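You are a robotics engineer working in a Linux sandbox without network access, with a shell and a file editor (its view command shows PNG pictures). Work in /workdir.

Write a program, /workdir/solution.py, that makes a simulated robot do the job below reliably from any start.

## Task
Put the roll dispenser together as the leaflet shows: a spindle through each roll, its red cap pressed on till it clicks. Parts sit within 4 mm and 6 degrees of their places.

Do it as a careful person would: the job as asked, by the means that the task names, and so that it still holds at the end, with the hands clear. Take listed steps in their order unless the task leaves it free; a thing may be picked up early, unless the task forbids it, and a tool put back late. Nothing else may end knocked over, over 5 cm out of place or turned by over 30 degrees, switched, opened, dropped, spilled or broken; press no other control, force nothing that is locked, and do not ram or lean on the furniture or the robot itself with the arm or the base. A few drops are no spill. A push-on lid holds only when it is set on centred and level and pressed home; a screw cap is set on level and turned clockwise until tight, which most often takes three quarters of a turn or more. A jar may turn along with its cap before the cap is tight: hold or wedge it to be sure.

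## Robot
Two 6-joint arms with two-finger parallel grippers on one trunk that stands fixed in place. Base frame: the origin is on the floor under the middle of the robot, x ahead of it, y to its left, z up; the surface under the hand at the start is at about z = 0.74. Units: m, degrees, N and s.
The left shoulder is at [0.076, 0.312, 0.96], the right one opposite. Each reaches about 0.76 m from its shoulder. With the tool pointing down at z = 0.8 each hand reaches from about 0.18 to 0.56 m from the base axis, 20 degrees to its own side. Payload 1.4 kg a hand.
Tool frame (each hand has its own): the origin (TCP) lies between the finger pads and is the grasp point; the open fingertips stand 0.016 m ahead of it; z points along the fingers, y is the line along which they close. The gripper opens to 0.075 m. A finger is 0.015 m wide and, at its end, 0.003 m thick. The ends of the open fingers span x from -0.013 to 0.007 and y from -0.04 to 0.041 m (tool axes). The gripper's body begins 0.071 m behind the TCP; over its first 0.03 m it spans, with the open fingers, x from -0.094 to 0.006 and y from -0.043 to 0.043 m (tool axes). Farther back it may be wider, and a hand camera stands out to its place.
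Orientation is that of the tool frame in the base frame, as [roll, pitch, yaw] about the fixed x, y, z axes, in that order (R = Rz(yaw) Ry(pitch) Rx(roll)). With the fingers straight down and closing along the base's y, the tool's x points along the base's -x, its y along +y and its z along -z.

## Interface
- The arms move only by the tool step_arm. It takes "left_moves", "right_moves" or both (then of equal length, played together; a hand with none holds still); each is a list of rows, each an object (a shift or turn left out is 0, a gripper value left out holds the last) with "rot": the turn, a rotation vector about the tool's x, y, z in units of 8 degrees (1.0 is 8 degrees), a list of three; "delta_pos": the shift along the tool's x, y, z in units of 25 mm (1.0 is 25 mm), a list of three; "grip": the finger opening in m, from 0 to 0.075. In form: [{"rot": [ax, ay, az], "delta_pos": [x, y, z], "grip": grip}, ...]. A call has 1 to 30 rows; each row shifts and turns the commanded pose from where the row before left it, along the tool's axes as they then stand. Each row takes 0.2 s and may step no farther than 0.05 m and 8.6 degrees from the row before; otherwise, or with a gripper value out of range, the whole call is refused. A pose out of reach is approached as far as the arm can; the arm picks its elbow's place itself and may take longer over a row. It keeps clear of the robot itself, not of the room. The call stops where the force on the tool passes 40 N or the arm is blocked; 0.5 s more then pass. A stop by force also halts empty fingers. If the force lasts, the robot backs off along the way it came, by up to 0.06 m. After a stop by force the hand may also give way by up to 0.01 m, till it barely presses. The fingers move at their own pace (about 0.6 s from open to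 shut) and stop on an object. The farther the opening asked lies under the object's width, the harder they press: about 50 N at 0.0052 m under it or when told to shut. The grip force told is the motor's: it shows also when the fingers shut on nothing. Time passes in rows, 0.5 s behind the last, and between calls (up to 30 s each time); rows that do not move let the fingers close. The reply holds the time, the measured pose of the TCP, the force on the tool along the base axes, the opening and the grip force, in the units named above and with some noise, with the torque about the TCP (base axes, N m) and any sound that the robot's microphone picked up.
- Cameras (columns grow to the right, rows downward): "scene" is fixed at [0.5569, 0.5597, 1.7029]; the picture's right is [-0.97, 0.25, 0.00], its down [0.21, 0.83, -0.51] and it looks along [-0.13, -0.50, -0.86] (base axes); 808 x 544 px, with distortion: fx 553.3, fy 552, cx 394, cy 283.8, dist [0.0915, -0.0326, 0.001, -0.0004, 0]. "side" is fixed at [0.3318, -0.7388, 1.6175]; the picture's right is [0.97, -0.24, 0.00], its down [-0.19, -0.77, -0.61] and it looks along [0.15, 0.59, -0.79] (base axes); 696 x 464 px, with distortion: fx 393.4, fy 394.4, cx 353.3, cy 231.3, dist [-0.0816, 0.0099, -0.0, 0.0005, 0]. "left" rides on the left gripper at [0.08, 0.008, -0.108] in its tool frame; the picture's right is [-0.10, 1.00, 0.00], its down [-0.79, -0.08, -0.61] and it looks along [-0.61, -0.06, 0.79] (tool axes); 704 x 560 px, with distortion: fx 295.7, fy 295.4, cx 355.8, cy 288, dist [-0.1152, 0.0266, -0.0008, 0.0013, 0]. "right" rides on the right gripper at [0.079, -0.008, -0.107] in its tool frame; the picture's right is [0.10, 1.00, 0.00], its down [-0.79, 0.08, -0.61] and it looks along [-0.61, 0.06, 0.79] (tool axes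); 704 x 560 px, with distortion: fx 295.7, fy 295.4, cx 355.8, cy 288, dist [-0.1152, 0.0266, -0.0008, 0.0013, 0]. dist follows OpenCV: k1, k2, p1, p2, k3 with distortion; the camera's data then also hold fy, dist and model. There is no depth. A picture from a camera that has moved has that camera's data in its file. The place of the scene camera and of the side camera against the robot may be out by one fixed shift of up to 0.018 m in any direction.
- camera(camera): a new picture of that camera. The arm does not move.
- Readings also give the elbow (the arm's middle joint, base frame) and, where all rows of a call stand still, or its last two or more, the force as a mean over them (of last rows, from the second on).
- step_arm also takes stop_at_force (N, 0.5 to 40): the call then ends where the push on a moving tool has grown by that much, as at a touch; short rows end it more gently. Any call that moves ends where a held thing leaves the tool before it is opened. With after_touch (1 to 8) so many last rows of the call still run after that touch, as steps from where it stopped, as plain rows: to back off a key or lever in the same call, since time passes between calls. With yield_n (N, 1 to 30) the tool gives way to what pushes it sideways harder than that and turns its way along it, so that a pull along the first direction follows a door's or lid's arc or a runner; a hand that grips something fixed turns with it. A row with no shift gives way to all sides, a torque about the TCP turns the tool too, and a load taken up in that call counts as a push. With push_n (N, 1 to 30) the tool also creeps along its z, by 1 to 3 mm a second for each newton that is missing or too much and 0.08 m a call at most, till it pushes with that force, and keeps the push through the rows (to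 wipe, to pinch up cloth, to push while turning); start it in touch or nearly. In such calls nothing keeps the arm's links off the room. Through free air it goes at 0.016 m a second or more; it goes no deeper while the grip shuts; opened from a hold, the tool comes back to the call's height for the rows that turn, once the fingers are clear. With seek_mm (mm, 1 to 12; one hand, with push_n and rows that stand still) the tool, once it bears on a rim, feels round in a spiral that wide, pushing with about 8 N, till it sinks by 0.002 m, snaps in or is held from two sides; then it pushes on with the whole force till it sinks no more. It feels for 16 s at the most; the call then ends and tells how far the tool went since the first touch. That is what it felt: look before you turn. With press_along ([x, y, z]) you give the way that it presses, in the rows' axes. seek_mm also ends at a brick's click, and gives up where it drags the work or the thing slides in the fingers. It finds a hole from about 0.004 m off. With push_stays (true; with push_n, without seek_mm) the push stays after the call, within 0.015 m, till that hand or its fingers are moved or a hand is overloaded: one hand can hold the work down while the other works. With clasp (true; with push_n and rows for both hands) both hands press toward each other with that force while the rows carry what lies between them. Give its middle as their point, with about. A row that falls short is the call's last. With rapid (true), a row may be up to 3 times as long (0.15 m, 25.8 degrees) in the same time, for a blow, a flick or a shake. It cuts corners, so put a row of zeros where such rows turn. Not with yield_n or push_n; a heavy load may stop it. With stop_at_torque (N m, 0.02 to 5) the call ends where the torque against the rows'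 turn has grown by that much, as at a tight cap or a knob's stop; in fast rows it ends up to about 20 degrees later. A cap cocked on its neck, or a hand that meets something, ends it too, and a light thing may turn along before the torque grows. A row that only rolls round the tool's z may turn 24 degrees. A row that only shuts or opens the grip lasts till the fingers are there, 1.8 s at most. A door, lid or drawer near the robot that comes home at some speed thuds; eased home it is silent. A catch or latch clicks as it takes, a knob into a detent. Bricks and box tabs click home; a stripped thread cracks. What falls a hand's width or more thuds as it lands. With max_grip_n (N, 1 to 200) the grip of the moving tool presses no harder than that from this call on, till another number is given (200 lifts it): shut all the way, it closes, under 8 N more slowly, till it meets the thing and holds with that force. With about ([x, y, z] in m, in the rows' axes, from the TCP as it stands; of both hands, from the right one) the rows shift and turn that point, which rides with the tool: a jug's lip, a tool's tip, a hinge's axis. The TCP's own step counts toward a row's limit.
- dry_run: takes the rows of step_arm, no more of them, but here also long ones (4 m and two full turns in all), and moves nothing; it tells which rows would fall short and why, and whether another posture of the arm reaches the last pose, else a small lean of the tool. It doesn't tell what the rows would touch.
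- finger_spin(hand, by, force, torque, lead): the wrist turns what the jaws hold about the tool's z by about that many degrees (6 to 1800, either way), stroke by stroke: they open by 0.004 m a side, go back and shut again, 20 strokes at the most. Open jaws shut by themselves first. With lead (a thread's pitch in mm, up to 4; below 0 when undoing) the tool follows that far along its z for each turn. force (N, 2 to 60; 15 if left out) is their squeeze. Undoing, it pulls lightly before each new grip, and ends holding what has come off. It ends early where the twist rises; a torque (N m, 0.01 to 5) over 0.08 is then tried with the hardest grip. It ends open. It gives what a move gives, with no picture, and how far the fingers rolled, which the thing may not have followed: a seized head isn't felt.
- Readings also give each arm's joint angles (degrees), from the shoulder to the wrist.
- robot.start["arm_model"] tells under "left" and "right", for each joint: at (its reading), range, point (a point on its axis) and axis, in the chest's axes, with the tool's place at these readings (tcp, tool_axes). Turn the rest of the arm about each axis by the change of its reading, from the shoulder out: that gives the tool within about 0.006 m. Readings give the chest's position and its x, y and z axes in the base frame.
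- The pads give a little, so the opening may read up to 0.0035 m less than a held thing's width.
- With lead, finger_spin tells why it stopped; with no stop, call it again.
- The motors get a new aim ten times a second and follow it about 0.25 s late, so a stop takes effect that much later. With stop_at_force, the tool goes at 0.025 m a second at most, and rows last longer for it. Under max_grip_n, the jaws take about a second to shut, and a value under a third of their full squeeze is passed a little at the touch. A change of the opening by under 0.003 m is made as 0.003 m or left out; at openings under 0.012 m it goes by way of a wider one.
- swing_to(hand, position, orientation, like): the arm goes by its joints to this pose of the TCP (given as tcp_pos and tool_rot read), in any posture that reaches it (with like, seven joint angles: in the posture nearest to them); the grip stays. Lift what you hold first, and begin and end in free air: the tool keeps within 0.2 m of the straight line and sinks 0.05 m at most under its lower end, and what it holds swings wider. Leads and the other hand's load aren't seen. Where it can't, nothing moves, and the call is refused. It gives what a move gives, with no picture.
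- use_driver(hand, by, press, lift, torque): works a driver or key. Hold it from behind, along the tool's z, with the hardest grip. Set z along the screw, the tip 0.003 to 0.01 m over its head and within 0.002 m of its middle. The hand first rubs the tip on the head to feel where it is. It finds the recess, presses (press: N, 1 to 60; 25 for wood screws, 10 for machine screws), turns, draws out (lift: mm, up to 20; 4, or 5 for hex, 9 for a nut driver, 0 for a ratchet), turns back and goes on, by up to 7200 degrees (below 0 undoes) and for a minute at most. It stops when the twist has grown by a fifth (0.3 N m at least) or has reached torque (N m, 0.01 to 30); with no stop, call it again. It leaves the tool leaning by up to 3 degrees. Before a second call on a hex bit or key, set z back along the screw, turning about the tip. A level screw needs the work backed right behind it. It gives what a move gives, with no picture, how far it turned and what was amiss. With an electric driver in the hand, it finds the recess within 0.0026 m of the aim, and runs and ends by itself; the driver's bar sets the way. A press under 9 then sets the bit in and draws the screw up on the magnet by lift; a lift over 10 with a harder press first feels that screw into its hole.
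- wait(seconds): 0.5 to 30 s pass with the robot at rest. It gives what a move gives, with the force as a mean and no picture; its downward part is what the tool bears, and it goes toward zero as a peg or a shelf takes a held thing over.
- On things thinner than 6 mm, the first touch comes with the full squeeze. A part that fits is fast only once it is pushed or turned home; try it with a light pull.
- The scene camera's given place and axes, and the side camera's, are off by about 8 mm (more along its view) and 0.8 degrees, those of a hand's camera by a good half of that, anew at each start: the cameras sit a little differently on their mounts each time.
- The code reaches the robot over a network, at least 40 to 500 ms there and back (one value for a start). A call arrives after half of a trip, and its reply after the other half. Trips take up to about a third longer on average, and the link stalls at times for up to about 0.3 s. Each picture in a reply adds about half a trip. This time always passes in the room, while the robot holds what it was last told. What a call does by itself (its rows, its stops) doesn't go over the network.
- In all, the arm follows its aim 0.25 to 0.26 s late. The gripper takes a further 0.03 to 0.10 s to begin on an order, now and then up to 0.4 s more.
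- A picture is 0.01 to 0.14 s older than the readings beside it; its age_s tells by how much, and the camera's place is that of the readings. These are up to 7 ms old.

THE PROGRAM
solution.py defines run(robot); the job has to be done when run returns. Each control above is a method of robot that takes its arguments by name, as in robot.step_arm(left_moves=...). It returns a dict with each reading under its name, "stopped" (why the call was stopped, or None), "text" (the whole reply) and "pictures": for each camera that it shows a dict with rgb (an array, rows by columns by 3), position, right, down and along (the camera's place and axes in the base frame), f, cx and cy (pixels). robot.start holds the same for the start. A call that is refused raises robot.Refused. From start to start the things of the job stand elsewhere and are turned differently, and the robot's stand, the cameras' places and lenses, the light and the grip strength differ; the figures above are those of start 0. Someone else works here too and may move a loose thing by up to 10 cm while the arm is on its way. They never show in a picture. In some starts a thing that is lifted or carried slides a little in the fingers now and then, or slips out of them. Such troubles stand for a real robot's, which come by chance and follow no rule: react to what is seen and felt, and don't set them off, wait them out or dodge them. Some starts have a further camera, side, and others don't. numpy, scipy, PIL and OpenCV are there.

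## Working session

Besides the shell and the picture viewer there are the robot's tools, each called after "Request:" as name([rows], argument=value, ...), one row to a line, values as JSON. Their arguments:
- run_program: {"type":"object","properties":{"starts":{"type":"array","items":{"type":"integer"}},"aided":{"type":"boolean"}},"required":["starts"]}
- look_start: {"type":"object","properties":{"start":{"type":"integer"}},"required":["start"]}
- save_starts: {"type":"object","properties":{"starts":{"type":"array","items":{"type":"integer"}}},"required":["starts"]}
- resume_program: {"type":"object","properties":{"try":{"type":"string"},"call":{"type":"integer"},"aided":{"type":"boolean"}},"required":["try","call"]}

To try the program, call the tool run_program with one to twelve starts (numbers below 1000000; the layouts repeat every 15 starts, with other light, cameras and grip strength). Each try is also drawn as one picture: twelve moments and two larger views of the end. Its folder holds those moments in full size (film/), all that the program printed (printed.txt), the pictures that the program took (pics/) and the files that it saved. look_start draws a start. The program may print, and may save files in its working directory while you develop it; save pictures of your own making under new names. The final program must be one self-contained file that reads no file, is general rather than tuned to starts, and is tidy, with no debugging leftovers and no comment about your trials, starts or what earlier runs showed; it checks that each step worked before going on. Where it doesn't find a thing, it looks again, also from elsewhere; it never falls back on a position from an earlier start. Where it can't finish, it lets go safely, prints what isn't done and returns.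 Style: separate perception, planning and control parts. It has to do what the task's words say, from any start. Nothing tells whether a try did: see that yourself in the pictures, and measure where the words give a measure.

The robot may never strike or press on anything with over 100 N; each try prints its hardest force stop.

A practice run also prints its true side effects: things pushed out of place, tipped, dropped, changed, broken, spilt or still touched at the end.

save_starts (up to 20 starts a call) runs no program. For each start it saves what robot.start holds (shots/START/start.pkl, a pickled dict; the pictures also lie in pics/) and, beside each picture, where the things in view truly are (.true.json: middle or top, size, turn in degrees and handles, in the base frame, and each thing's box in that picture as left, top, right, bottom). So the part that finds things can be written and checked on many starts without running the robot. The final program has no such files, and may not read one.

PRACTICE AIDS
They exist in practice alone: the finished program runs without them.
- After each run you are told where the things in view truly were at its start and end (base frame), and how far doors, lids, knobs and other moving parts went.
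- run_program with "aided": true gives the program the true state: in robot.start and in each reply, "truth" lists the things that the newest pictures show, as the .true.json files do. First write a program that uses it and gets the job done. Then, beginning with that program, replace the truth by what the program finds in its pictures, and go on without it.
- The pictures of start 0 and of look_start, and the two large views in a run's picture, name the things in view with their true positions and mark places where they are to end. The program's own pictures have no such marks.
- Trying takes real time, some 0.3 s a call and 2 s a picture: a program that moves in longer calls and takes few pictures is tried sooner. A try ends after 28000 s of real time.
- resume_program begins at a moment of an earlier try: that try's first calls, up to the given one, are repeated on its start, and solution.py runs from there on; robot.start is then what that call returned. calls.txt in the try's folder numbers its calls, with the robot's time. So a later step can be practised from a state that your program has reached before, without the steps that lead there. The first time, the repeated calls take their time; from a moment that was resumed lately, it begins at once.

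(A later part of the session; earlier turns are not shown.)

```bash
cd /workdir; cat src/i_arms.py src/j_hands.py
```

```text
# ======================================================================================
# Control
# ======================================================================================
class Trouble(Exception):
    """A step didn't work; the message says what was seen or felt."""


class Crowded(Trouble):
    """The robot kept a hand short of its aim, as it does to keep the arms apart."""


Push = namedtuple('Push', 'force point')
NO_PUSH = Push(np.zeros(3), np.zeros(3))
TOOL_POINTS = ((0, 0, 0), (0.05, 0, 0), (0, 0.05, 0))


def lead_for(push, q):
    """The angles by which the motors have to lead the joints for the tool to exert a push."""
    T, points, axes = chain(q)
    return np.cross(axes, apply(T, push.point) - points) @ push.force / JOINT_STIFFNESS


def within_limits(q):
    return np.clip(q, JOINT_LOW + (0, 0, ELBOW_KINK, 0, 0, 0), JOINT_HIGH)


class Arms:
    """Moves the tools to where they truly are to be, and keeps the belief's readings fresh.

    The joints are springs: to bear a load, each motor's aim has to lead its joint by some angle.
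    A stretched arm follows its readings less well, so it moves slowly.
    """
    ROW_TIME, ROW_TURN, ROW_SHIFT, STRETCHED = 0.2, 8 * DEG, 0.025, ELBOW_KINK + 30 * DEG

    def __init__(self, robot, belief):
        self.robot, self.belief = robot, belief
        self.push, self.clicks = dict.fromkeys(HANDS, NO_PUSH), 0
        self.take(robot.start)
        self.aim = dict(belief.read_joints)

    def take(self, reply):
        self.reply = reply
        heard = str(reply.get('heard'))
        self.clicks += ('snap' in heard or 'click' in heard) - ('pop' in heard)
        for hand in HANDS:
            self.belief.set_reading(hand, self.reading(hand))
            self.belief.opening[hand] = reply[f'{hand}_width']

    def reading(self, hand):
        R = Rotation.from_euler('xyz', self.reply[f'{hand}_tool_rot'], degrees=True).as_matrix()
        return pose(self.reply[f'{hand}_tcp_pos'], R)

    def thrust(self, hand):
        """The force that pushes the tool back along its fingers."""
        return -self.reading(hand)[:3, 2] @ self.reply[f'{hand}_wrist_force']

    def spare_lead(self, hand):
        """The lead beyond what the hand's push takes, which friction and unknown loads take up."""
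        q = self.belief.read_joints[hand]
        return self.aim[hand] - q - lead_for(self.push[hand], q)

    def aims(self, hand, joints, speed, ease=False):
        """The motors' aims, row by row, that go through these true joint angles; with ease they shed the spare lead."""
        way = np.vstack([self.belief.joints(hand), *joints]) - self.belief.local[f'joints {hand}']
        way = np.vstack([way[0], *(joint_line(a, b, 2 * DEG) for a, b in zip(way, way[1:]))])
        spare = np.outer(np.linspace(1, 1 - ease, len(way)), self.spare_lead(hand))
        way += [lead_for(self.push[hand], q) for q in way] + spare
        way[1:] = within_limits(way[1:])
        poses = [chain(q)[0] for q in way]
        twists = np.array([twist_between(a, b) for a, b in zip(poses, poses[1:])])
        turns = np.maximum(norm(twists[:, 3:], axis=1), 0.9 * np.abs(np.diff(way, axis=0)).max(1))
        paces = np.minimum(speed / 0.15, np.where(way[1:, 2] < self.STRETCHED, 0.33, 1))
        shares = np.maximum(norm(twists[:, :3], axis=1) / (speed * self.ROW_TIME), turns / (self.ROW_TURN * paces))
        clock = np.r_[0, np.cumsum(shares + 1e-9)]
        ticks = np.linspace(0, clock[-1], int(clock[-1]) + 2)[1:]
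        return list(np.transpose([np.interp(ticks, clock, q) for q in way.T]))

    def rows(self, hand, aims):
        poses = [chain(q)[0] for q in [self.aim[hand], *aims]]
        steps = [inverse(a) @ b for a, b in zip(poses, poses[1:])]
        return [{'rot': list(turn_vector(step[:3, :3]) / self.ROW_TURN),
                 'delta_pos': list(step[:3, 3] / self.ROW_SHIFT)} for step in steps]

    def play(self, aims, grips=None, **options):
        """Moves the hands through rows of aims of one length; returns the trouble that cut this short, if any."""
        for first in range(0, len(next(iter(aims.values()))), 30):
            moves = {f'{hand}_moves': self.rows(hand, own[first:first + 30]) for hand, own in aims.items()}
            for hand, opening in (grips or {}).items():
                moves[f'{hand}_moves'][0]['grip'] = opening
            try:
                self.take(self.robot.step_arm(**moves, **options))
            except self.robot.Refused as refusal:
                raise Trouble(f'a move was refused: {refusal}') from None
            stopped = self.reply['stopped']
            short = [hand for hand in aims if f'{hand} hand out of reach' in self.reply['text']]
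            if stopped:
                self.push.update(dict.fromkeys(aims, NO_PUSH))
                self.rest(1)
            for hand, own in aims.items():
                q = self.belief.read_joints[hand]
                self.aim[hand] = q + lead_for(self.push[hand], q) if stopped or hand in short else own[:first + 30][-1]
            self.check_loads()
            if stopped or short:
                return Trouble(f'a move was {stopped}') if stopped else Crowded(f'the {short[0]} hand was kept short')
        return None

    def rest(self, seconds):
        self.take(self.robot.wait(seconds=seconds))

    def check_loads(self):
        for hand in HANDS:
            load = self.belief.load(hand)
            if load and self.belief.opening[hand] < 0.6 * HOLDS[load].width:
                self.belief.let_fall(load)
                raise Trouble(f'the {load} is no longer in the {hand} hand')

    def joints_for(self, hand, tools):
        joints, room = self.belief.joints_for(hand, tools)
        if np.min(room) < min(self.belief.joints_for(hand, self.belief.pose(hand))[1], 0) - 1.5 * DEG:
            raise Trouble(f'the {hand} hand cannot reach there')
        return joints

    def way_to(self, hand, tool, opening=None):
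        return plan_way(self.belief, hand, self.joints_for(hand, tool), max(self.belief.opening[hand], opening or 0))

    def travel(self, hand, way, opening=None, speed=0.19):
        """Goes through the air along a planned way."""
        empty = not self.belief.load(hand)
        trouble = self.play({hand: self.aims(hand, way, speed, empty)}, None if opening is None else {hand: opening})
        if trouble and self.miss(hand, self.belief.tool_at(hand, way[-1])) > 0.025:
            raise trouble
        if empty:
            self.drop_stale_lead(hand)

    def drop_stale_lead(self, hand):
        """A stop shifts the aim by an unknown amount; a light hand in free air shows where it has got to."""
        if np.abs(self.spare_lead(hand)).max() > 1.2 * DEG:
            self.aim[hand] = self.belief.read_joints[hand]

    def line(self, hand, *tools, speed=0.08, ease=False):
        """Goes along straight lines through the poses."""
        corners = [self.belief.pose(hand), *tools]
        poses = [T for a, b in zip(corners, corners[1:]) for T in line_of_poses(a, b, 0.01)]
        trouble = self.play({hand: self.aims(hand, self.joints_for(hand, poses), speed, ease)})
        if trouble and not (isinstance(trouble, Crowded) and self.miss(hand, tools[-1]) < 3 * MM):
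            raise trouble

    def miss(self, hand, tool, points=TOOL_POINTS):
        """How far the worst of these points of the tool's frame is from where the pose would have it."""
        return norm(apply(self.belief.pose(hand), points) - apply(tool, points), axis=1).max()

    def settle(self, hand, tool, tolerance=1.5 * MM, points=TOOL_POINTS[:1]):
        """Works off what the soft joints fall short by."""
        for _ in range(3):
            if self.miss(hand, tool, points) > tolerance:
                self.line(hand, tool)

    def aim_for(self, hand, push):
        q = self.belief.read_joints[hand]
        return within_limits(q + self.spare_lead(hand) + lead_for(push, q))

    def can_keep(self, pushes):
        """Whether the aims stay so near to the tools that the robot doesn't take the arms for blocked."""
        return all(norm((chain(self.aim_for(hand, push))[0] - chain(self.belief.read_joints[hand])[0])[:3, 3]) < 0.092
                   for hand, push in pushes.items())

    def have_room(self, pushes):
        """Whether the joints' ranges allow for the leads that the pushes take."""
        aims = np.array([q + lead_for(pushes[hand], q) for hand, q in self.belief.read_joints.items()])
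        return np.abs(aims - within_limits(aims)).max() < 3 * DEG

    def exert(self, pushes, sharply=False):
        """Changes the hands' pushes (forces in the base frame, at points of the tools) without moving them."""
        goals = {hand: self.aim_for(hand, push) for hand, push in pushes.items()}
        count = int(max(norm(goals[hand] - self.aim[hand]) for hand in goals) / ((23 if sharply else 2.5) * DEG)) + 1
        self.push.update(pushes)
        aims = {hand: list(np.linspace(self.aim[hand], goals[hand], count + 1)[1:]) for hand in goals}
        trouble = self.play(aims, rapid=sharply)
        return self.check_pushes() or trouble

    def check_pushes(self):
        """The robot may give up strong pushes without a word; the forces show what is left of them."""
        ways = {hand: unit(push.force) for hand, push in self.push.items() if push.force.any()}
        felt = {hand: -way @ self.reply[f'{hand}_wrist_force'] for hand, way in ways.items()}
        asked = sum(norm(push.force) for push in self.push.values())
        if asked < 20 or sum(felt.values()) > 0.6 * asked:
            return None
        for hand, way in ways.items():
            q, self.push[hand] = self.belief.read_joints[hand], Push(way * felt[hand], self.push[hand].point)
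            self.aim[hand] = q + lead_for(self.push[hand], q)
        return Trouble('the robot gave the push up')

    def relax(self):
        """Ends the pushes, after a small first step that shows whether they have been kept up."""
        for share in (0.88, 0.0):
            self.exert({hand: Push(share * push.force, push.point) for hand, push in self.push.items()})

    def grip(self, hand, opening, force=200):
        self.play({hand: [self.aim[hand]]}, {hand: opening}, max_grip_n=force)
        return self.belief.opening[hand]
# ======================================================================================
# Control: looking, taking and laying down
# ======================================================================================
PARKING = {hand: pose((0.27, 0.42 * SIDE[hand], 0.97), TOOL_DOWN) for hand in HANDS}
SURVEY = [(hand, pose((x, y * SIDE[hand], z), tool_turn(*np.multiply(angles, (SIDE[hand], 1, SIDE[hand])) * DEG)))
          for hand in ('right', 'left')
          for x, y, z, *angles in ((0.36, 0.36, 0.95, 0, 10, 0), (0.40, 0.12, 0.93, -25, 20, 50))]


class Handler:
    """The skills that all steps of the job share."""

    def __init__(self, robot):
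        self.robot, self.belief = robot, Belief()
        self.eyes, self.arms = Eyes(self.belief), Arms(robot, self.belief)
        self.fixed_cameras = [name for name in FIXED_CAMERAS if name in robot.start['pictures']]

    # ---- moving ----
    def go(self, hand, tool, opening=None, beside_other=False):
        """Brings a hand to a pose; the other one makes way unless they are to work together."""
        belief, arms, other = self.belief, self.arms, OTHER[hand]
        if arms.miss(hand, tool) < 0.015 and (opening is None or abs(opening - belief.opening[hand]) < 3 * MM):
            return arms.settle(hand, tool, points=TOOL_POINTS)
        if not beside_other and norm(belief.pose(other)[:2, 3] - tool[:2, 3]) < 0.33:
            self.park(other)
        way = arms.way_to(hand, tool, opening)
        if way is None and not beside_other:
            self.park(other)
            way = arms.way_to(hand, tool, opening)
        if way is None:
            raise Trouble(f'the {hand} hand has no clear way')
        try:
            return arms.travel(hand, way, opening)
        except Crowded:
            if beside_other or arms.miss(other, PARKING[other]) < 0.03:
                raise
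            self.park(other)
            return self.go(hand, tool, opening, beside_other=True)

    def park(self, hand):
        """Takes an empty hand out of the way; where the other arm hems it in, that one goes first."""
        try:
            self.retire(hand)
        except Crowded:
            self.retire(OTHER[hand])
            self.retire(hand)

    def retire(self, hand):
        if self.arms.miss(hand, PARKING[hand]) > 0.03 and not self.belief.load(hand):
            way = self.arms.way_to(hand, PARKING[hand])
            self.arms.travel(hand, way or [self.arms.joints_for(hand, PARKING[hand])], speed=0.19 if way else 0.08)

    def back_off(self, hand, distance=HOVER):
        """Draws the fingers back as far as the joints allow, or else upward."""
        tool = self.belief.pose(hand)
        ways = [[backed(tool, along), shifted(backed(tool, along), EZ * up)]
                for along, up in ((distance, 0), (0.03, distance - 0.03), (0.0, distance), (0.03, 0))]
        rooms = [min(self.belief.joints_for(hand, way)[1].min(), 0) for way in ways]
        self.arms.line(hand, *ways[np.argmax(rooms)], ease=True)

    # ---- looking ----
    def look(self, camera, wanted=()):
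        """Returns the things seen. A hand may still be coming to rest, so its picture is retaken if it doesn't fit."""
        seen = self.glance(camera, wanted, camera in HANDS)
        if seen is None:
            self.arms.rest(2)
            seen = self.glance(camera, wanted, False)
        return seen

    def glance(self, camera, wanted, choosy):
        picture = self.robot.camera(camera=camera)['pictures'][camera]
        return self.eyes.see(camera, picture, self.arms.reading(camera) if camera in HANDS else None, wanted, choosy)

    def look_from_afar(self):
        for hand in HANDS:
            self.park(hand)
        return set().union(*map(self.look, self.fixed_cameras))

    def free_hands(self):
        return [hand for hand in HANDS if not self.belief.load(hand)]

    def look_at(self, targets, rays, wanted=(), distances=(0.2, 0.26, 0.32)):
        """Looks at some points with a free hand's camera, along one of the rays."""
        view = plan_view(self.belief, self.free_hands(), np.array(targets), rays, distances)
        if view is None:
            return set()
        self.go(*view, OPEN)
        return self.look(view[0], wanted)

    def look_over(self, point, wanted=(), tilts=(15, 35), distances=(0.26, 0.32)):
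        """Looks down on the table round a point."""
        targets = np.r_[point[:2], TABLE] + np.vstack([np.zeros(3), lattice((-0.1, 0.1), (-0.1, 0.1), [0])])
        return self.look_at(targets, downward(np.arange(8) * np.pi / 4, tilts), wanted, distances)

    def survey(self, wanted=None):
        """Looks over the table with each free hand, which also shows how its joints' readings are off."""
        for hand, tool in SURVEY:
            if hand in self.free_hands() and not (wanted and self.belief.knows(wanted)):
                if self.belief.joints_for(hand, tool)[1] > 0 and Space(self.belief, hand).hand_gaps(tool, OPEN) > 0.02:
                    self.go(hand, tool, OPEN)
                    self.look(hand)

    def find(self, name):
        """Looks for a thing that isn't where it was believed to be, from one place after another."""
        belief = self.belief
        if (self.look_for_fallen if name in belief.fallen else self.look_for_moved)(name):
            return
        belief.forget(name)
        self.look_from_afar()
        self.survey(name)
        if not belief.knows(name):
            belief.let_fall(name)
            raise Trouble(f'the {name} is nowhere to be seen')

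    def look_for_moved(self, name):
        """Returns whether it saw the thing; a part on the frame counts as there till its place shows empty."""
        belief = self.belief
        if any(name in self.look(camera, [name]) for camera in self.fixed_cameras):
            return True
        place = belief.pose(name)[:3, 3] if belief.knows(name) else belief.lost_at.get(name)
        return place is not None and name in self.look_over(place, [name]) or belief.parent.get(name) == 'frame'

    def look_for_fallen(self, name):
        """The same for a part that may lie anyhow: the far cameras only tell where to take a near look."""
        belief = self.belief
        belief.forget(name)
        self.look_from_afar()
        belief.forget(name)
        seen_at, fell_at = belief.lost_at[name], belief.fallen[name]
        for place, tilts in ((seen_at, (0, 15)), (fell_at, (25,)), (seen_at, (35, 50))):
            belief.lost_at[name] = place
            if name in self.look_over(place, [name], tilts, (0.33, 0.38)):
                return True
        return False

    def confirm(self, hand, name):
        """Returns whether a near look shows a thing, and else finds it; a loose cap may then stand on end."""
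        if name in self.look(hand, [name]):
            return True
        if name in CAPS and self.belief.parent.get(name) is None:
            self.belief.let_fall(name)
        self.find(name)
        return False

    def need(self, *names):
        for name in names:
            if not self.belief.knows(name):
                self.find(name)

    def tell_mouth(self, name):
        """Looks at a loose cap's ends till it is plain which one is open."""
        belief = self.belief
        for tilts in ((50, 60), (35, 45), (55, 65)):
            if name not in lying_about(belief, CAPS) or belief.mouth_votes[name] >= 0.6:
                return
            cap = belief.pose(name)
            azimuths = heading(cap) + np.array([-20, 0, 20, 160, 180, 200]) * DEG
            self.look_at([cap[:3, 3]], downward(azimuths, tilts), [name])
        belief.mouth_votes[name] = max(belief.mouth_votes[name], 0.6 * belief.knows(name))

    # ---- taking ----
    def approach(self, name, plan):
        """Hovers over a thing till the plan, given the last one, agrees with what the hand's camera shows."""
        belief, choice, looked, doubted = self.belief, None, None, False
        for _ in range(7):
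            self.tell_mouth(name)
            self.need(name, 'frame')
            choice = plan(choice)
            if choice is None:
                return None
            tool = pick_station(belief, name).places[choice.picks[0], 0] @ choice.grasp
            if looked == choice.hand and self.arms.miss(choice.hand, backed(tool, HOVER)) < 0.012:
                return choice.hand, tool
            self.go(choice.hand, backed(tool, HOVER), pick_station(belief, name).opening)
            looked = choice.hand
            if doubted:
                self.look(choice.hand, [name])
            else:
                doubted = not self.confirm(choice.hand, name)
        raise Trouble(f'the {name} does not stay where it is seen')

    def take(self, name, hands, grasps, targets, choose=choose_grasp):
        """Grips a thing in a way that suits the stations that it goes to; returns the hand, or None if none does."""
        belief = self.belief

        def plan(last):
            stations = [pick_station(belief, name), *targets()]
            kept = last and keep_grasp(belief, last.hand, last.grasp, stations)
            return kept or choose(belief, hands, grasps, stations)
        ready = self.approach(name, plan)
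        if ready is None:
            return None
        hand, tool = ready
        self.close_in(hand, tool, name)
        return hand

    def close_in(self, hand, tool, name):
        """Goes down onto a thing and shuts the fingers on it; where a finger lands on it, it looks and aims anew."""
        belief, arms, hold = self.belief, self.arms, HOLDS[name]
        place, opening, down = belief.pose(name)[:3, 3], belief.opening[hand], self.descend(hand, tool)
        if not down and name in self.look(hand, [name]) and norm(belief.pose(name)[:3, 3] - place) < 0.012:
            down = self.descend(hand, shifted(tool, belief.pose(name)[:3, 3] - place))
        if down and -4 * MM < arms.grip(hand, 0.0, hold.force) - hold.width < 3 * MM:
            return
        self.let_go(hand, opening)
        raise Trouble(f'the {hand} hand did not get hold of the {name}')

    def descend(self, hand, tool):
        """Returns whether the open fingers got down to the pose freely; if not, it draws them back a little."""
        arms, near = self.arms, backed(tool, 0.03)
        arms.line(hand, near, speed=0.07)
        arms.settle(hand, near, 3 * MM)
        arms.line(hand, tool, speed=0.06)
        if arms.miss(hand, tool) < 7 * MM:
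            arms.settle(hand, tool)
            if arms.thrust(hand) < 15:
                return True
        arms.line(hand, near, ease=True)
        return False

    def lift(self, hand, name, height=0.06):
        self.belief.grasped(name, hand)
        tool = self.belief.pose(hand)
        if self.belief.joints_for(hand, shifted(tool, EZ * height))[1] > 0:
            self.arms.line(hand, shifted(tool, EZ * 0.02), shifted(tool, EZ * height), speed=0.07)
        else:
            self.arms.line(hand, shifted(backed(tool, 0.01), EZ * 0.01), backed(tool, height), speed=0.07)

    def fetch(self, name, targets):
        """Takes a thing up for fitting; one that lies awkwardly is first laid down elsewhere."""
        for _ in range(3):
            hand = self.take(name, *FITTING[name], targets)
            if hand:
                self.lift(hand, name)
                return hand
            self.shift(name, [self.belief.pose('frame')], targets())
        raise Trouble(f'no grasp fits the {name}')

    def shift(self, name, sites, targets=()):
        """Lays a thing on its side at a free spot that is clear of the frame's work at the sites."""
        on_end = stands_on_end(self.belief, name)

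        def station():
            return tipping_station(self.belief, name) if on_end else spot_station(self.belief, name, sites, targets)
        spots = station()
        hand = self.take(name, HANDS, TIPPING if on_end else SHIFTING[name], lambda: [spots], any_grasp)
        if hand:
            self.lift(hand, name)
            self.lay_down(hand, station())
        else:
            self.hook(name)

    def hook(self, name):
        """Draws a thing that no grasp reaches nearer with the shut fingers."""
        for step in range(3):
            plan = plan_hook(self.belief, name)
            if plan is None:
                raise Trouble(f'the {name} is out of reach')
            hand, first, last = plan
            if step and self.arms.miss(hand, backed(first, HOVER)) < 0.012:
                break
            self.go(hand, backed(first, HOVER), OPEN)
            self.look(hand, [name])
        self.go(hand, backed(first, HOVER), OPEN)
        self.arms.grip(hand, 0.0)
        self.arms.line(hand, backed(first, 0.03), first, speed=0.05)
        self.arms.settle(hand, first)
        self.arms.line(hand, last, speed=0.04)
        self.arms.line(hand, shifted(last, (first - last)[:3, 3] * 0.1))
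        self.back_off(hand)
        self.belief.forget(name)
        self.find(name)

    # ---- laying down ----
    def route(self, hand, station):
        """The station's row of poses that suits the way in which the hand holds its load."""
        name = self.belief.load(hand)
        choice = keep_grasp(self.belief, hand, upright_grasp(self.belief.local[name]), [station])
        if choice is None:
            raise Trouble(f'the {name} cannot be brought there as it is held')
        return station.places[choice.picks[0]]

    def tool_for(self, hand, place):
        """The tool's pose that brings its load to a place."""
        return place @ upright_grasp(self.belief.local[self.belief.load(hand)])

    def lay_down(self, hand, spots):
        belief, name = self.belief, self.belief.load(hand)
        spot, above = self.route(hand, spots)
        self.go(hand, self.tool_for(hand, above))
        self.look(hand)
        self.arms.line(hand, self.tool_for(hand, shifted(spot, EZ * 0.012)))
        self.arms.line(hand, self.tool_for(hand, shifted(spot, EZ * -0.002)), speed=0.04)
        belief.laid_down(name)
        self.let_go(hand, spots.opening)
        self.confirm(hand, name)

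    def let_go(self, hand, opening):
        self.arms.grip(hand, opening)
        self.back_off(hand)
```

```bash
cd /workdir; cat src/k_job.py
```

```text
# ======================================================================================
# The job
# ======================================================================================
MOST_STEPS, MOST_FAILURES = 70, 6
# How far a part may lie off its place: at first, and in the end. The part of the frame's weight that a hand bears.
WELL_PLACED, JUST_PLACED, FRAME_SHARE = 2.5 * MM, 3.2 * MM, 7.5
# The forces that press a cap on, and the share of them that bears down to keep the spindle in its slots.
PRESSES, HARD_PRESSES, PRESS_DIP = (4, 8, 12, 16, 19, 22, 25, 28, 31), (32, 36, 40), 0.22
# Drawn back this far, a spindle leaves too little of its tip for the cap; and this far, it leaves the far slot.
TIP_TOO_SHORT, TIP_INSIDE = 11 * MM, 20 * MM
SPINDLE_ENDS = ((-SPINDLE_HALF, 0, 0), (KNOB_FACE, 0, 0))
BAR_HOLES = ((-0.09, 0, 0), (0.09, 0, 0))
# The bar is a little higher than it is wide, which the jaws' opening shows.
BAR_ON_ITS_SIDE = 0.0204
Step = namedtuple('Step', 'title work')


class Job(Handler):
    """Does the leaflet's steps in their order, always the first one that isn't done."""

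    def __init__(self, robot):
        super().__init__(robot)
        self.site, self.adjusted = None, dict.fromkeys(ROLLS + SPINDLES, 0)

    def open_steps(self):
        belief = self.belief
        lost = [name for name in ('frame', *belief.fallen) if not belief.knows(name)]
        steps = [Step(f'finding the {name}', functools.partial(self.find, name)) for name in lost]
        if not self.frame_is_placed():
            steps.append(Step('setting up the frame', self.place_frame))
        for cradle, name in enumerate(ROLLS):
            if not belief.seated([name], cradle):
                steps.append(Step(f'laying in the {name}', functools.partial(self.seat_roll, cradle)))
            steps += self.adjustments(cradle, WELL_PLACED, most_tries=3)
        for names, work in ((SPINDLES, self.fit_spindle), (CAPS, self.fit_cap)):
            steps += [Step(f'fitting {name}', work) for name in names[3 - len(self.open_cradles(names)):]]
        if belief.parent.get('bar') != 'frame':
            steps.append(Step('fitting the guide bar', self.fit_bar))
        return steps + [step for cradle in range(3) for step in self.adjustments(cradle, JUST_PLACED)]

    def off_place(self, cradle, limit):
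        """The roll or the spindle of a cradle, where it lies farther than this from its place along the axis."""
        belief = self.belief
        roll, spindle = belief.seated([ROLLS[cradle]], cradle), belief.seated(SPINDLES, cradle)
        return ([roll] * bool(roll and abs(belief.local[roll][0, 3]) > limit)
                + [spindle] * bool(spindle and belief.local[spindle][0, 3] > SPINDLE_HOME + max(limit, 3 * MM)))

    def adjustments(self, cradle, limit, most_tries=np.inf):
        return [Step(f'bringing the {name} to its place', functools.partial(self.adjust, name, cradle))
                for name in self.off_place(cradle, limit) if self.adjusted[name] < most_tries]

    def open_cradles(self, names):
        return [cradle for cradle in range(3) if not self.belief.seated(names, cradle)]

    def unfitted(self, names):
        """Those of the things that aren't in the frame yet; it looks for one if it knows of none."""
        names = [name for name in names if self.belief.parent.get(name) != 'frame']
        if not names:
            raise Trouble('a part sits in the wrong place on the frame')
        if not any(map(self.belief.knows, names)):
            self.find(names[0])
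        return [name for name in names if self.belief.knows(name)]

    def run(self):
        failures, checked = Counter(), False
        self.attempt(self.begin)
        for _ in range(MOST_STEPS):
            steps = self.open_steps()
            step = steps[0] if steps else Step('the last look', self.inspect)
            if checked and not steps or failures[step.title] >= MOST_FAILURES:
                break
            worked = self.attempt(step.work)
            if not worked:
                failures[step.title] += 1
                self.clear_hands()
                self.attempt(self.take_stock)
            checked = worked and not steps
        self.clear_hands()
        left = dict.fromkeys(step.title for step in self.open_steps())
        print('Not done: ' + ', '.join(left) if left else 'The dispenser is put together.')

    @staticmethod
    def attempt(work, *arguments):
        """Returns whether the work went through; no fault may end the program with the hands in the work."""
        try:
            work(*arguments)
            return True
        except Exception as trouble:
            print(f'Setback: {trouble}')
            return False

    def begin(self):
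        for camera in (*self.fixed_cameras, *HANDS):
            picture = self.robot.start['pictures'][camera]
            self.eyes.see(camera, picture, self.arms.reading(camera) if camera in HANDS else None)
        self.look_from_afar()
        self.survey()
        self.look_from_afar()
        self.need('frame', 'rest', *ROLLS, 'bar', *CAPS)

    def inspect(self):
        self.look_over(self.belief.pose('frame')[:3, 3])
        self.look_from_afar()

    def take_stock(self):
        """After a setback; whatever has fallen then needs a near look."""
        for camera in self.fixed_cameras:
            self.look(camera)
        for name in self.belief.fallen:
            self.belief.forget(name)

    def clear_hands(self):
        """Lets go of what is only held fast, lays down what is carried, and takes the hands out of the way."""
        hands = sorted(HANDS, key=lambda hand: bool(self.belief.load(hand)))
        for action, hand in itertools.product((self.empty_hand, self.park), hands):
            self.attempt(action, hand)

    def empty_hand(self, hand):
        belief, name = self.belief, self.belief.load(hand)
        self.arms.exert({hand: NO_PUSH})
        if name and name != 'frame' and belief.knows('frame'):
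            try:
                return self.lay_down(hand, spot_station(belief, name, [belief.pose('frame')]))
            except Trouble:
                name = belief.load(hand)
        if name:
            self.set_down_here(hand, name)
        if name or belief.pose(hand)[2, 3] < TABLE + 0.075:
            self.let_go(hand, float(np.clip(belief.opening[hand] + 0.012, END_RELEASE, OPEN)))
        return None

    def set_down_here(self, hand, name):
        """Lowers the load till it touches what is under it."""
        belief, start = self.belief, self.belief.pose(hand)
        drop = belief.pose(name)[2, 3] - stance(name)[2, 3]
        belief.let_fall(name)
        for depth in np.arange(0.01, drop + 0.01, 0.01):
            self.arms.line(hand, shifted(start, EZ * -min(depth, drop)), speed=0.05)
            if self.arms.miss(hand, shifted(start, EZ * -min(depth, drop))) > 5 * MM:
                break

    def in_frame(self, name):
        return self.belief.relative(name, 'frame')[0]

    def fix_to_frame(self, name, place):
        self.belief.put(name, 'frame', place, spread((2.5, 1, 1), 0.6))

    def line_up(self, hand, place, camera, points, sag=0.0):
        """Brings the load, which may sag in the fingers by some degrees, to a place on the frame by sight."""
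        belief, checked = self.belief, False
        for _ in range(4):
            self.go(hand, self.tool_at(hand, place), beside_other=camera != hand)
            load = belief.load(hand)
            belief.loosen(load, sag ** 2 * grip_play(belief.local[load], (1, 0.1, 0.5), (0.1, 1, 0.25)))
            if not self.look(camera, ['frame']) & {'frame', *belief.children('frame')} and not checked:
                self.find('frame')
                checked = True
            self.need('frame')
            if self.load_miss(hand, place, points) < 0.008:
                return self.settle_load(hand, place, 1.5 * MM, points)
        raise Trouble(f'the {belief.load(hand)} does not line up with the frame')

    def tool_at(self, hand, place):
        return self.tool_for(hand, self.belief.pose('frame') @ place)

    def load_miss(self, hand, place, points=((0, 0, 0),)):
        """How far the worst of these points of the load is from where the place on the frame would have it."""
        return norm(apply(self.in_frame(self.belief.load(hand)), points) - apply(place, points), axis=1).max()

    def settle_load(self, hand, place, tolerance, points=((0, 0, 0),)):
        held = apply(self.belief.local[self.belief.load(hand)], points)
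        self.arms.settle(hand, self.tool_at(hand, place), tolerance, held)

    def feel_for(self, hand, across, is_in):
        """Rubs a load that bears on a rim round in ever wider circles, till it is in."""
        for radius in (2.5 * MM, 4.5 * MM):
            if not is_in():
                tool, angles = self.belief.pose(hand), np.arange(13) * np.pi / 6
                circle = np.c_[np.cos(angles), np.sin(angles)] @ self.belief.pose('frame')[:3, across].T * radius
                self.arms.line(hand, *(shifted(tool, shift) for shift in circle), tool, speed=0.025)

    def route_on_frame(self, hand, station):
        return inverse(self.belief.pose('frame')) @ self.route(hand, station)

    # ---- the frame ----
    def frame_is_placed(self):
        if self.site is None or not self.belief.knows('frame'):
            return False
        twist = twist_between(self.site, self.belief.pose('frame'))
        return bool(self.belief.children('frame')) or norm(twist[:2]) < 0.03 and abs(twist[5]) < 8 * DEG

    def place_frame(self):
        """Brings the frame nearer to its site, or shifts a thing that is in its way."""
        belief = self.belief
        if self.site is None:
            self.site = belief.pose('frame') if belief.children('frame') else choose_site(belief)
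            return
        slide = plan_slide(belief, self.site)
        if slide.in_the_way:
            self.shift(slide.in_the_way[0], slide.way)
            return
        hand = self.take('frame', *FITTING['frame'], lambda: [slide_station(plan_slide(belief, self.site))])
        slide = plan_slide(belief, self.site)
        grasp = hand and belief.relative(hand, 'frame')[0]
        choice = hand and not slide.in_the_way and keep_grasp(belief, hand, grasp, [slide_station(slide)])
        if not choice:
            self.site = None
            raise Trouble('the frame cannot be slid to its site')
        self.slide_frame(hand, slide_station(slide).places[choice.picks[0], ::-1])

    def slide_frame(self, hand, way):
        """The hand bears most of the weight, while the far edge stays on the table."""
        belief, arms = self.belief, self.arms
        belief.grasped('frame', hand)
        local = belief.local['frame']
        tools = way @ inverse(local)
        arms.exert({hand: Push(EZ * FRAME_SHARE, local[:3, 3] * (0, 0.55, 0))})
        arms.line(hand, *shifted(tools, EZ * 0.003), speed=0.06)
        arms.settle(hand, shifted(tools[-1], EZ * 0.003), 4 * MM, TOOL_POINTS)
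        arms.exert({hand: NO_PUSH})
        arms.line(hand, flat_pose(0, 0, tools[-1, 2, 3] - belief.pose(hand)[2, 3], 0) @ belief.pose(hand), ease=True)
        belief.laid_down('frame')
        self.let_go(hand, HOLDS['frame'].opening)
        self.confirm(hand, 'frame')

    # ---- the rolls ----
    def seat_roll(self, cradle):
        belief, arms, name = self.belief, self.arms, ROLLS[cradle]

        def station():
            return seat_station(belief, name, on_axis(cradle, up=0.002))
        hand = self.fetch(name, lambda: [station()])
        seat, above = self.route_on_frame(hand, station())
        self.line_up(hand, above, hand, ((-0.1, 0, 0), (0.1, 0, 0)))
        for height, speed in ((0.022, 0.06), (0.008, 0.05), (-0.002, 0.04)):
            arms.line(hand, self.tool_at(hand, shifted(seat, EZ * height)), speed=speed)
            if self.load_miss(hand, shifted(seat, EZ * height), ((-0.1, 0, 0), (0.1, 0, 0))) > 9 * MM:
                arms.line(hand, self.tool_at(hand, above))
                raise Trouble(f'the {name} does not go down into its cradle')
        self.leave(hand, name, cradle)

    def leave(self, hand, name, cradle):
        """Lets go of a roll or a spindle that lies in its cradle."""
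        x = self.in_frame(name)[0, 3]
        self.fix_to_frame(name, on_axis(cradle, x if name in ROLLS else max(x, SPINDLE_STOP)))
        self.let_go(hand, ROLL_RELEASE if name in ROLLS else END_RELEASE)
        self.confirm(hand, name)

    def adjust(self, name, cradle):
        """Moves a roll or a spindle along its cradle."""
        belief = self.belief
        self.adjusted[name] += 1
        if name in SPINDLES and belief.local[name][0, 3] > TIP_INSIDE:
            self.refit_spindle(name, cradle)
        elif hand := self.take(name, *FITTING[name], lambda: []):
            way = belief.pose('frame')[:3, 0] * ((0.0 if name in ROLLS else SPINDLE_STOP) - belief.local[name][0, 3])
            belief.grasped(name, hand)
            tool = shifted(belief.pose(hand), way + EZ * 0.5 * MM)
            self.arms.line(hand, tool, speed=0.02)
            self.arms.settle(hand, tool, 1 * MM if name in ROLLS else 2 * MM)
            self.leave(hand, name, cradle)
        if name in self.off_place(cradle, JUST_PLACED):
            raise Trouble(f'the {name} is not at its place yet')

    # ---- the spindles ----
    def choose_part(self, names, station):
        """The part and the cradle that go together most easily; where none do, it makes room."""
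        belief = self.belief
        for _ in range(4):
            parts = self.unfitted(names)
            pairs = list(itertools.product(parts, self.open_cradles(names)))
            choices = [choose_grasp(belief, *FITTING[name], [pick_station(belief, name), station(belief, name, cradle)])
                       for name, cradle in pairs]
            if any(choices):
                return min(zip(choices, pairs), key=lambda entry: entry[0].cost if entry[0] else np.inf)[1]
            frame = belief.pose('frame')
            movable = loose_things(belief) + belief.children('rest')
            blocking = [name for name in movable if in_lanes(belief, frame, name)]
            targets = [station(belief, parts[0], cradle) for cradle in self.open_cradles(names)]
            targets = [target for target in targets if choose_grasp(belief, *FITTING[parts[0]], [target])]
            if targets:
                self.shift(parts[0], [frame], targets[:1])
            elif blocking:
                self.shift(blocking[0], [frame])
        raise Trouble(f'the {names[0].split()[0]}s cannot be brought to the frame')

    def fit_spindle(self):
        belief = self.belief
        name, cradle = self.choose_part(SPINDLES, lane_station)
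        self.fetch(name, lambda: [lane_station(belief, name, cradle)])
        self.thread(name, cradle)

    def refit_spindle(self, name, cradle):
        if self.take(name, *FITTING[name], lambda: [lane_station(self.belief, name, cradle)]):
            self.belief.grasped(name, 'right')
            self.draw_out(self.lane(name, cradle))
            self.thread(name, cradle)

    def lane(self, name, cradle):
        return Lane(*self.route_on_frame('right', lane_station(self.belief, name, cradle)))

    def thread(self, name, cradle):
        """Puts the spindle in the right hand through the walls' slots and its roll."""
        belief = self.belief
        for aside in (0, 15, -15, 0):
            lane, through = self.lane(name, cradle), False
            self.aim_spindle(lane, aside)
            try:
                through = self.enter(lane) and self.push_home(lane)
            finally:
                if not through and belief.load('right'):
                    self.draw_out(lane)
            if through:
                belief.loosen(ROLLS[cradle], spread((3, 0, 0), 0))
                belief.loosen('frame', lying(2, 0.7))
                return self.leave('right', name, cradle)
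        raise Trouble('the spindle does not go through its roll')

    def aim_spindle(self, lane, aside):
        """The left hand's camera finds the tip from the caps' side, then across its last view, till two views agree."""
        belief, name = self.belief, self.belief.load('right')

        def rays(azimuths, tilts):
            return downward(heading(belief.pose('frame')) + np.array(azimuths) * DEG, tilts)
        if not (self.watch_tip(lane, rays((aside - 10, aside, aside + 10), (48, 55, 62)))
                or self.watch_tip(lane, rays(range(-40, 41, 20), (40, 50, 60, 68)))):
            raise Trouble('the left hand finds no place to watch from')
        self.line_up('right', lane.raised, 'left', SPINDLE_ENDS, sag=4)
        for _ in range(3):
            tip = apply(belief.local[name], SPINDLE_ENDS[0])
            last = unit(apply(belief.pose('right'), tip) - belief.pose('camera left')[:3, 3])
            others = rays(range(-90, 91, 15), (12, 24, 36, 48))
            if self.watch_tip(lane, others[others @ last < np.cos(27 * DEG)]):
                self.line_up('right', lane.raised, 'left', SPINDLE_ENDS)
            if norm(apply(belief.local[name], SPINDLE_ENDS[0]) - tip) < 6 * MM:
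                break

    def watch_tip(self, lane, rays):
        """Returns whether the left hand found a view along one of the rays, clear of the right hand's way."""
        belief = self.belief
        points = [*apply(lane.raised, SPINDLE_ENDS), *lattice((0, WALL), CRADLES, [AXIS_HEIGHT])]
        places = lane.home, lane.before_far_slot, lane.deep, lane.midway, lane.raised
        targets, tools = apply(belief.pose('frame'), points), [self.tool_at('right', place) for place in places]
        postures = belief.joints_for('right', [*tools, backed(tools[0], HOVER), belief.pose('right')])[0]
        view = plan_view(belief, ['left'], targets, rays, (0.22, 0.26, 0.3), postures)
        if view:
            self.go(*view, OPEN, beside_other=True)
        return view is not None

    def slide(self, place, speed=0.025):
        """Moves the spindle; returns whether it got there. Where its tip bumps, the hand lags and nods."""
        try:
            self.arms.line('right', self.tool_at('right', place), speed=speed)
        except Crowded:
            self.park('left')
            self.arms.line('right', self.tool_at('right', place), speed=speed)
        tip, knob = apply(self.in_frame(self.belief.load('right')), SPINDLE_ENDS) - apply(place, SPINDLE_ENDS)
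        return knob[0] < 4.5 * MM and abs(tip[1]) < 8 * MM and tip[2] > -8 * MM

    def enter(self, lane):
        """Returns whether the tip went through the near wall and along the roll's core."""
        self.slide(lane.start, 0.05)
        self.settle_load('right', lane.start, 1.5 * MM, SPINDLE_ENDS)
        return (all(map(self.slide, (lane.in_slot, lane.sunk, lane.at_core, lane.entered)))
                and all(self.slide(place, 0.06) for place in (lane.midway, lane.deep, lane.before_far_slot)))

    def push_home(self, lane):
        """Returns whether the tip found the far slot; where it bumps, it backs off and aims a little aside."""
        for aside, up in ((0, 0), (0, 4), (3.5, 2), (-3.5, 2), (0, 8), (0, -4)):
            before, *steps = (with_tip_moved(place, np.array([0, aside, up]) * MM) for place in lane[3:0:-1])
            self.settle_load('right', before, 2 * MM, SPINDLE_ENDS)
            if all(map(self.slide, steps)):
                self.slide(shifted(lane.home, EX * (SPINDLE_STOP - SPINDLE_HOME - 0.002)))
                return True
            self.arms.line('right', self.tool_at('right', lane.before_far_slot), speed=0.04, ease=True)
            self.look('left')
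        return False

    def draw_out(self, lane):
        x = self.in_frame(self.belief.load('right'))[0, 3]
        places = [place for place in lane[:-2] if place[0, 3] > x] + [lane.start, lane.raised]
        self.arms.line('right', *(self.tool_at('right', place) for place in places), speed=0.06, ease=True)

    # ---- the caps ----
    def fit_cap(self):
        belief = self.belief
        for name in self.unfitted(CAPS):
            self.tell_mouth(name)
        name, cradle = self.choose_part(CAPS, cap_station)
        spindle = belief.seated(SPINDLES, cradle)
        self.fetch(name, lambda: [cap_station(belief, name, cradle)])
        if self.in_frame(name)[0, 3] > CAP_START:
            self.go('left', self.tool_at('left', self.route_on_frame('left', cap_station(belief, name, cradle))[-1]))
        self.hold_knob(spindle)
        clicked = self.press_cap(name, cradle, spindle)
        self.let_go('right', END_RELEASE)
        belief.loosen('frame', lying(6, 2))
        if not clicked:
            belief.mouth_votes[name] = 0.0
            raise Trouble('the cap does not click on')
        self.confirm('left', name)

    def hold_knob(self, spindle):
        """The right hand holds the spindle against the push."""
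        belief = self.belief
        ready = self.approach(spindle, lambda _: any_grasp(belief, *FITTING[spindle], [pick_station(belief, spindle)]))
        if ready is None:
            raise Trouble('the right hand cannot reach the knob')
        if self.in_frame(spindle)[0, 3] > TIP_TOO_SHORT:
            raise Trouble(f'the {spindle} does not stand out far enough for its cap')
        self.close_in(*ready, spindle)
        belief.loosen(spindle, spread((1, 0.7, 0.7), 0.3))

    def press_cap(self, name, cradle, spindle):
        """Returns whether the cap clicked on; the left hand has then let go of it."""
        belief, arms = self.belief, self.arms
        home, start, above = self.route_on_frame('left', cap_station(belief, name, cradle))
        self.go('left', self.tool_at('left', above), beside_other=True)
        for aside, up in ((0, 0), (0, 0), (0, 3), (0, -3), (3, 0), (-3, 0)):
            arms.line('left', self.tool_at('left', start), speed=0.05, ease=True)
            seen = self.look('left', ['frame'])
            if name not in seen or not seen & {'frame', *belief.children('frame')}:
                break
            x = self.in_frame(spindle)[0, 3]
            tip = on_axis(cradle, x - SPINDLE_HALF)[:3, 3] + np.array([0, aside, up]) * MM
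            near, on = (pose(tip + EX * way, home[:3, :3]) for way in (-CAP_HALF - 0.006, -0.001))
            arms.line('left', self.tool_at('left', near), speed=0.03)
            self.settle_load('left', near, 0.8 * MM)
            if self.push_on(name, on):
                self.fix_to_frame(name, on_axis(cradle, x + CAP_HOME - SPINDLE_HOME))
                self.let_go('left', END_RELEASE)
                return True
            arms.line('left', self.tool_at('left', start), speed=0.05, ease=True)
            arms.drop_stale_lead('left')
            arms.line('left', self.tool_at('left', start), self.tool_at('left', above), speed=0.05)
        arms.line('left', self.tool_at('left', above), speed=0.05)
        return False

    def push_on(self, name, place):
        """Slides the cap onto the tip and presses ever harder; returns whether it clicked.

        The robot keeps up only so much of a push, so the last resort is a short sharp one.
        """
        belief, arms = self.belief, self.arms
        clicks, knob, axis = arms.clicks, belief.pose('right')[:3, 3], belief.pose('frame')[:3, 0]

        def shortfall():
            return place[0, 3] - self.in_frame(name)[0, 3] + (belief.pose('right')[:3, 3] - knob) @ axis

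        def pushes(force):
            return {'left': Push((axis - EZ * PRESS_DIP) * force, belief.local[name][:3, 3]),
                    'right': Push((-axis - EZ * PRESS_DIP) * force, np.zeros(3))}

        def press(*forces):
            if shortfall() < 6.5 * MM:
                for force in forces:
                    if arms.clicks > clicks or arms.exert(pushes(force), sharply=force in HARD_PRESSES):
                        break
                arms.relax()
            return arms.clicks > clicks

        def most(forces, is_possible):
            return max((force for force in forces if is_possible(pushes(force))), default=forces[0])
        arms.line('left', self.tool_at('left', place), speed=0.02)
        self.feel_for('left', [1, 2], lambda: shortfall() < 4.5 * MM)
        return press(*PRESSES) or press(most(PRESSES, arms.can_keep), most(HARD_PRESSES, arms.have_room))

    # ---- the guide bar ----
    def fit_bar(self):
        belief, arms = self.belief, self.arms
        hand = self.fetch('bar', lambda: [seat_station(belief, 'bar', BAR_SEAT)])
        if belief.opening[hand] > BAR_ON_ITS_SIDE:
            self.lay_down(hand, tipping_station(belief, 'bar'))
            raise Trouble('the guide bar lay on its side')
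        seat, above = self.route_on_frame(hand, seat_station(belief, 'bar', BAR_SEAT))
        self.line_up(hand, above, hand, BAR_HOLES)

        def height():
            return apply(self.in_frame('bar'), BAR_HOLES)[:, 2].max() - seat[2, 3]
        for x, y in ((0, 0), (0, 0), (3, 0), (-3, 0), (0, 3), (0, -3)):
            near, over, on = (shifted(seat, np.array([x, y, z]) * MM) for z in (26, 21, 5))
            arms.line(hand, self.tool_at(hand, near), speed=0.05, ease=True)
            self.look(hand)
            arms.line(hand, self.tool_at(hand, over), speed=0.03)
            self.settle_load(hand, over, 0.8 * MM, BAR_HOLES)
            arms.line(hand, self.tool_at(hand, on), speed=0.025)
            self.feel_for(hand, [0, 1], lambda: height() < 10.5 * MM)
            if height() < 10.5 * MM:
                arms.line(hand, shifted(belief.pose(hand), EZ * -(height() + 0.002)), speed=0.025)
                self.look(hand)
                if height() < 7 * MM:
                    self.fix_to_frame('bar', BAR_SEAT)
                    self.let_go(hand, BAR_RELEASE)
                    self.confirm(hand, 'bar')
                    return
        arms.line(hand, self.tool_at(hand, above), ease=True)
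        raise Trouble('the guide bar does not go onto its pegs')
```

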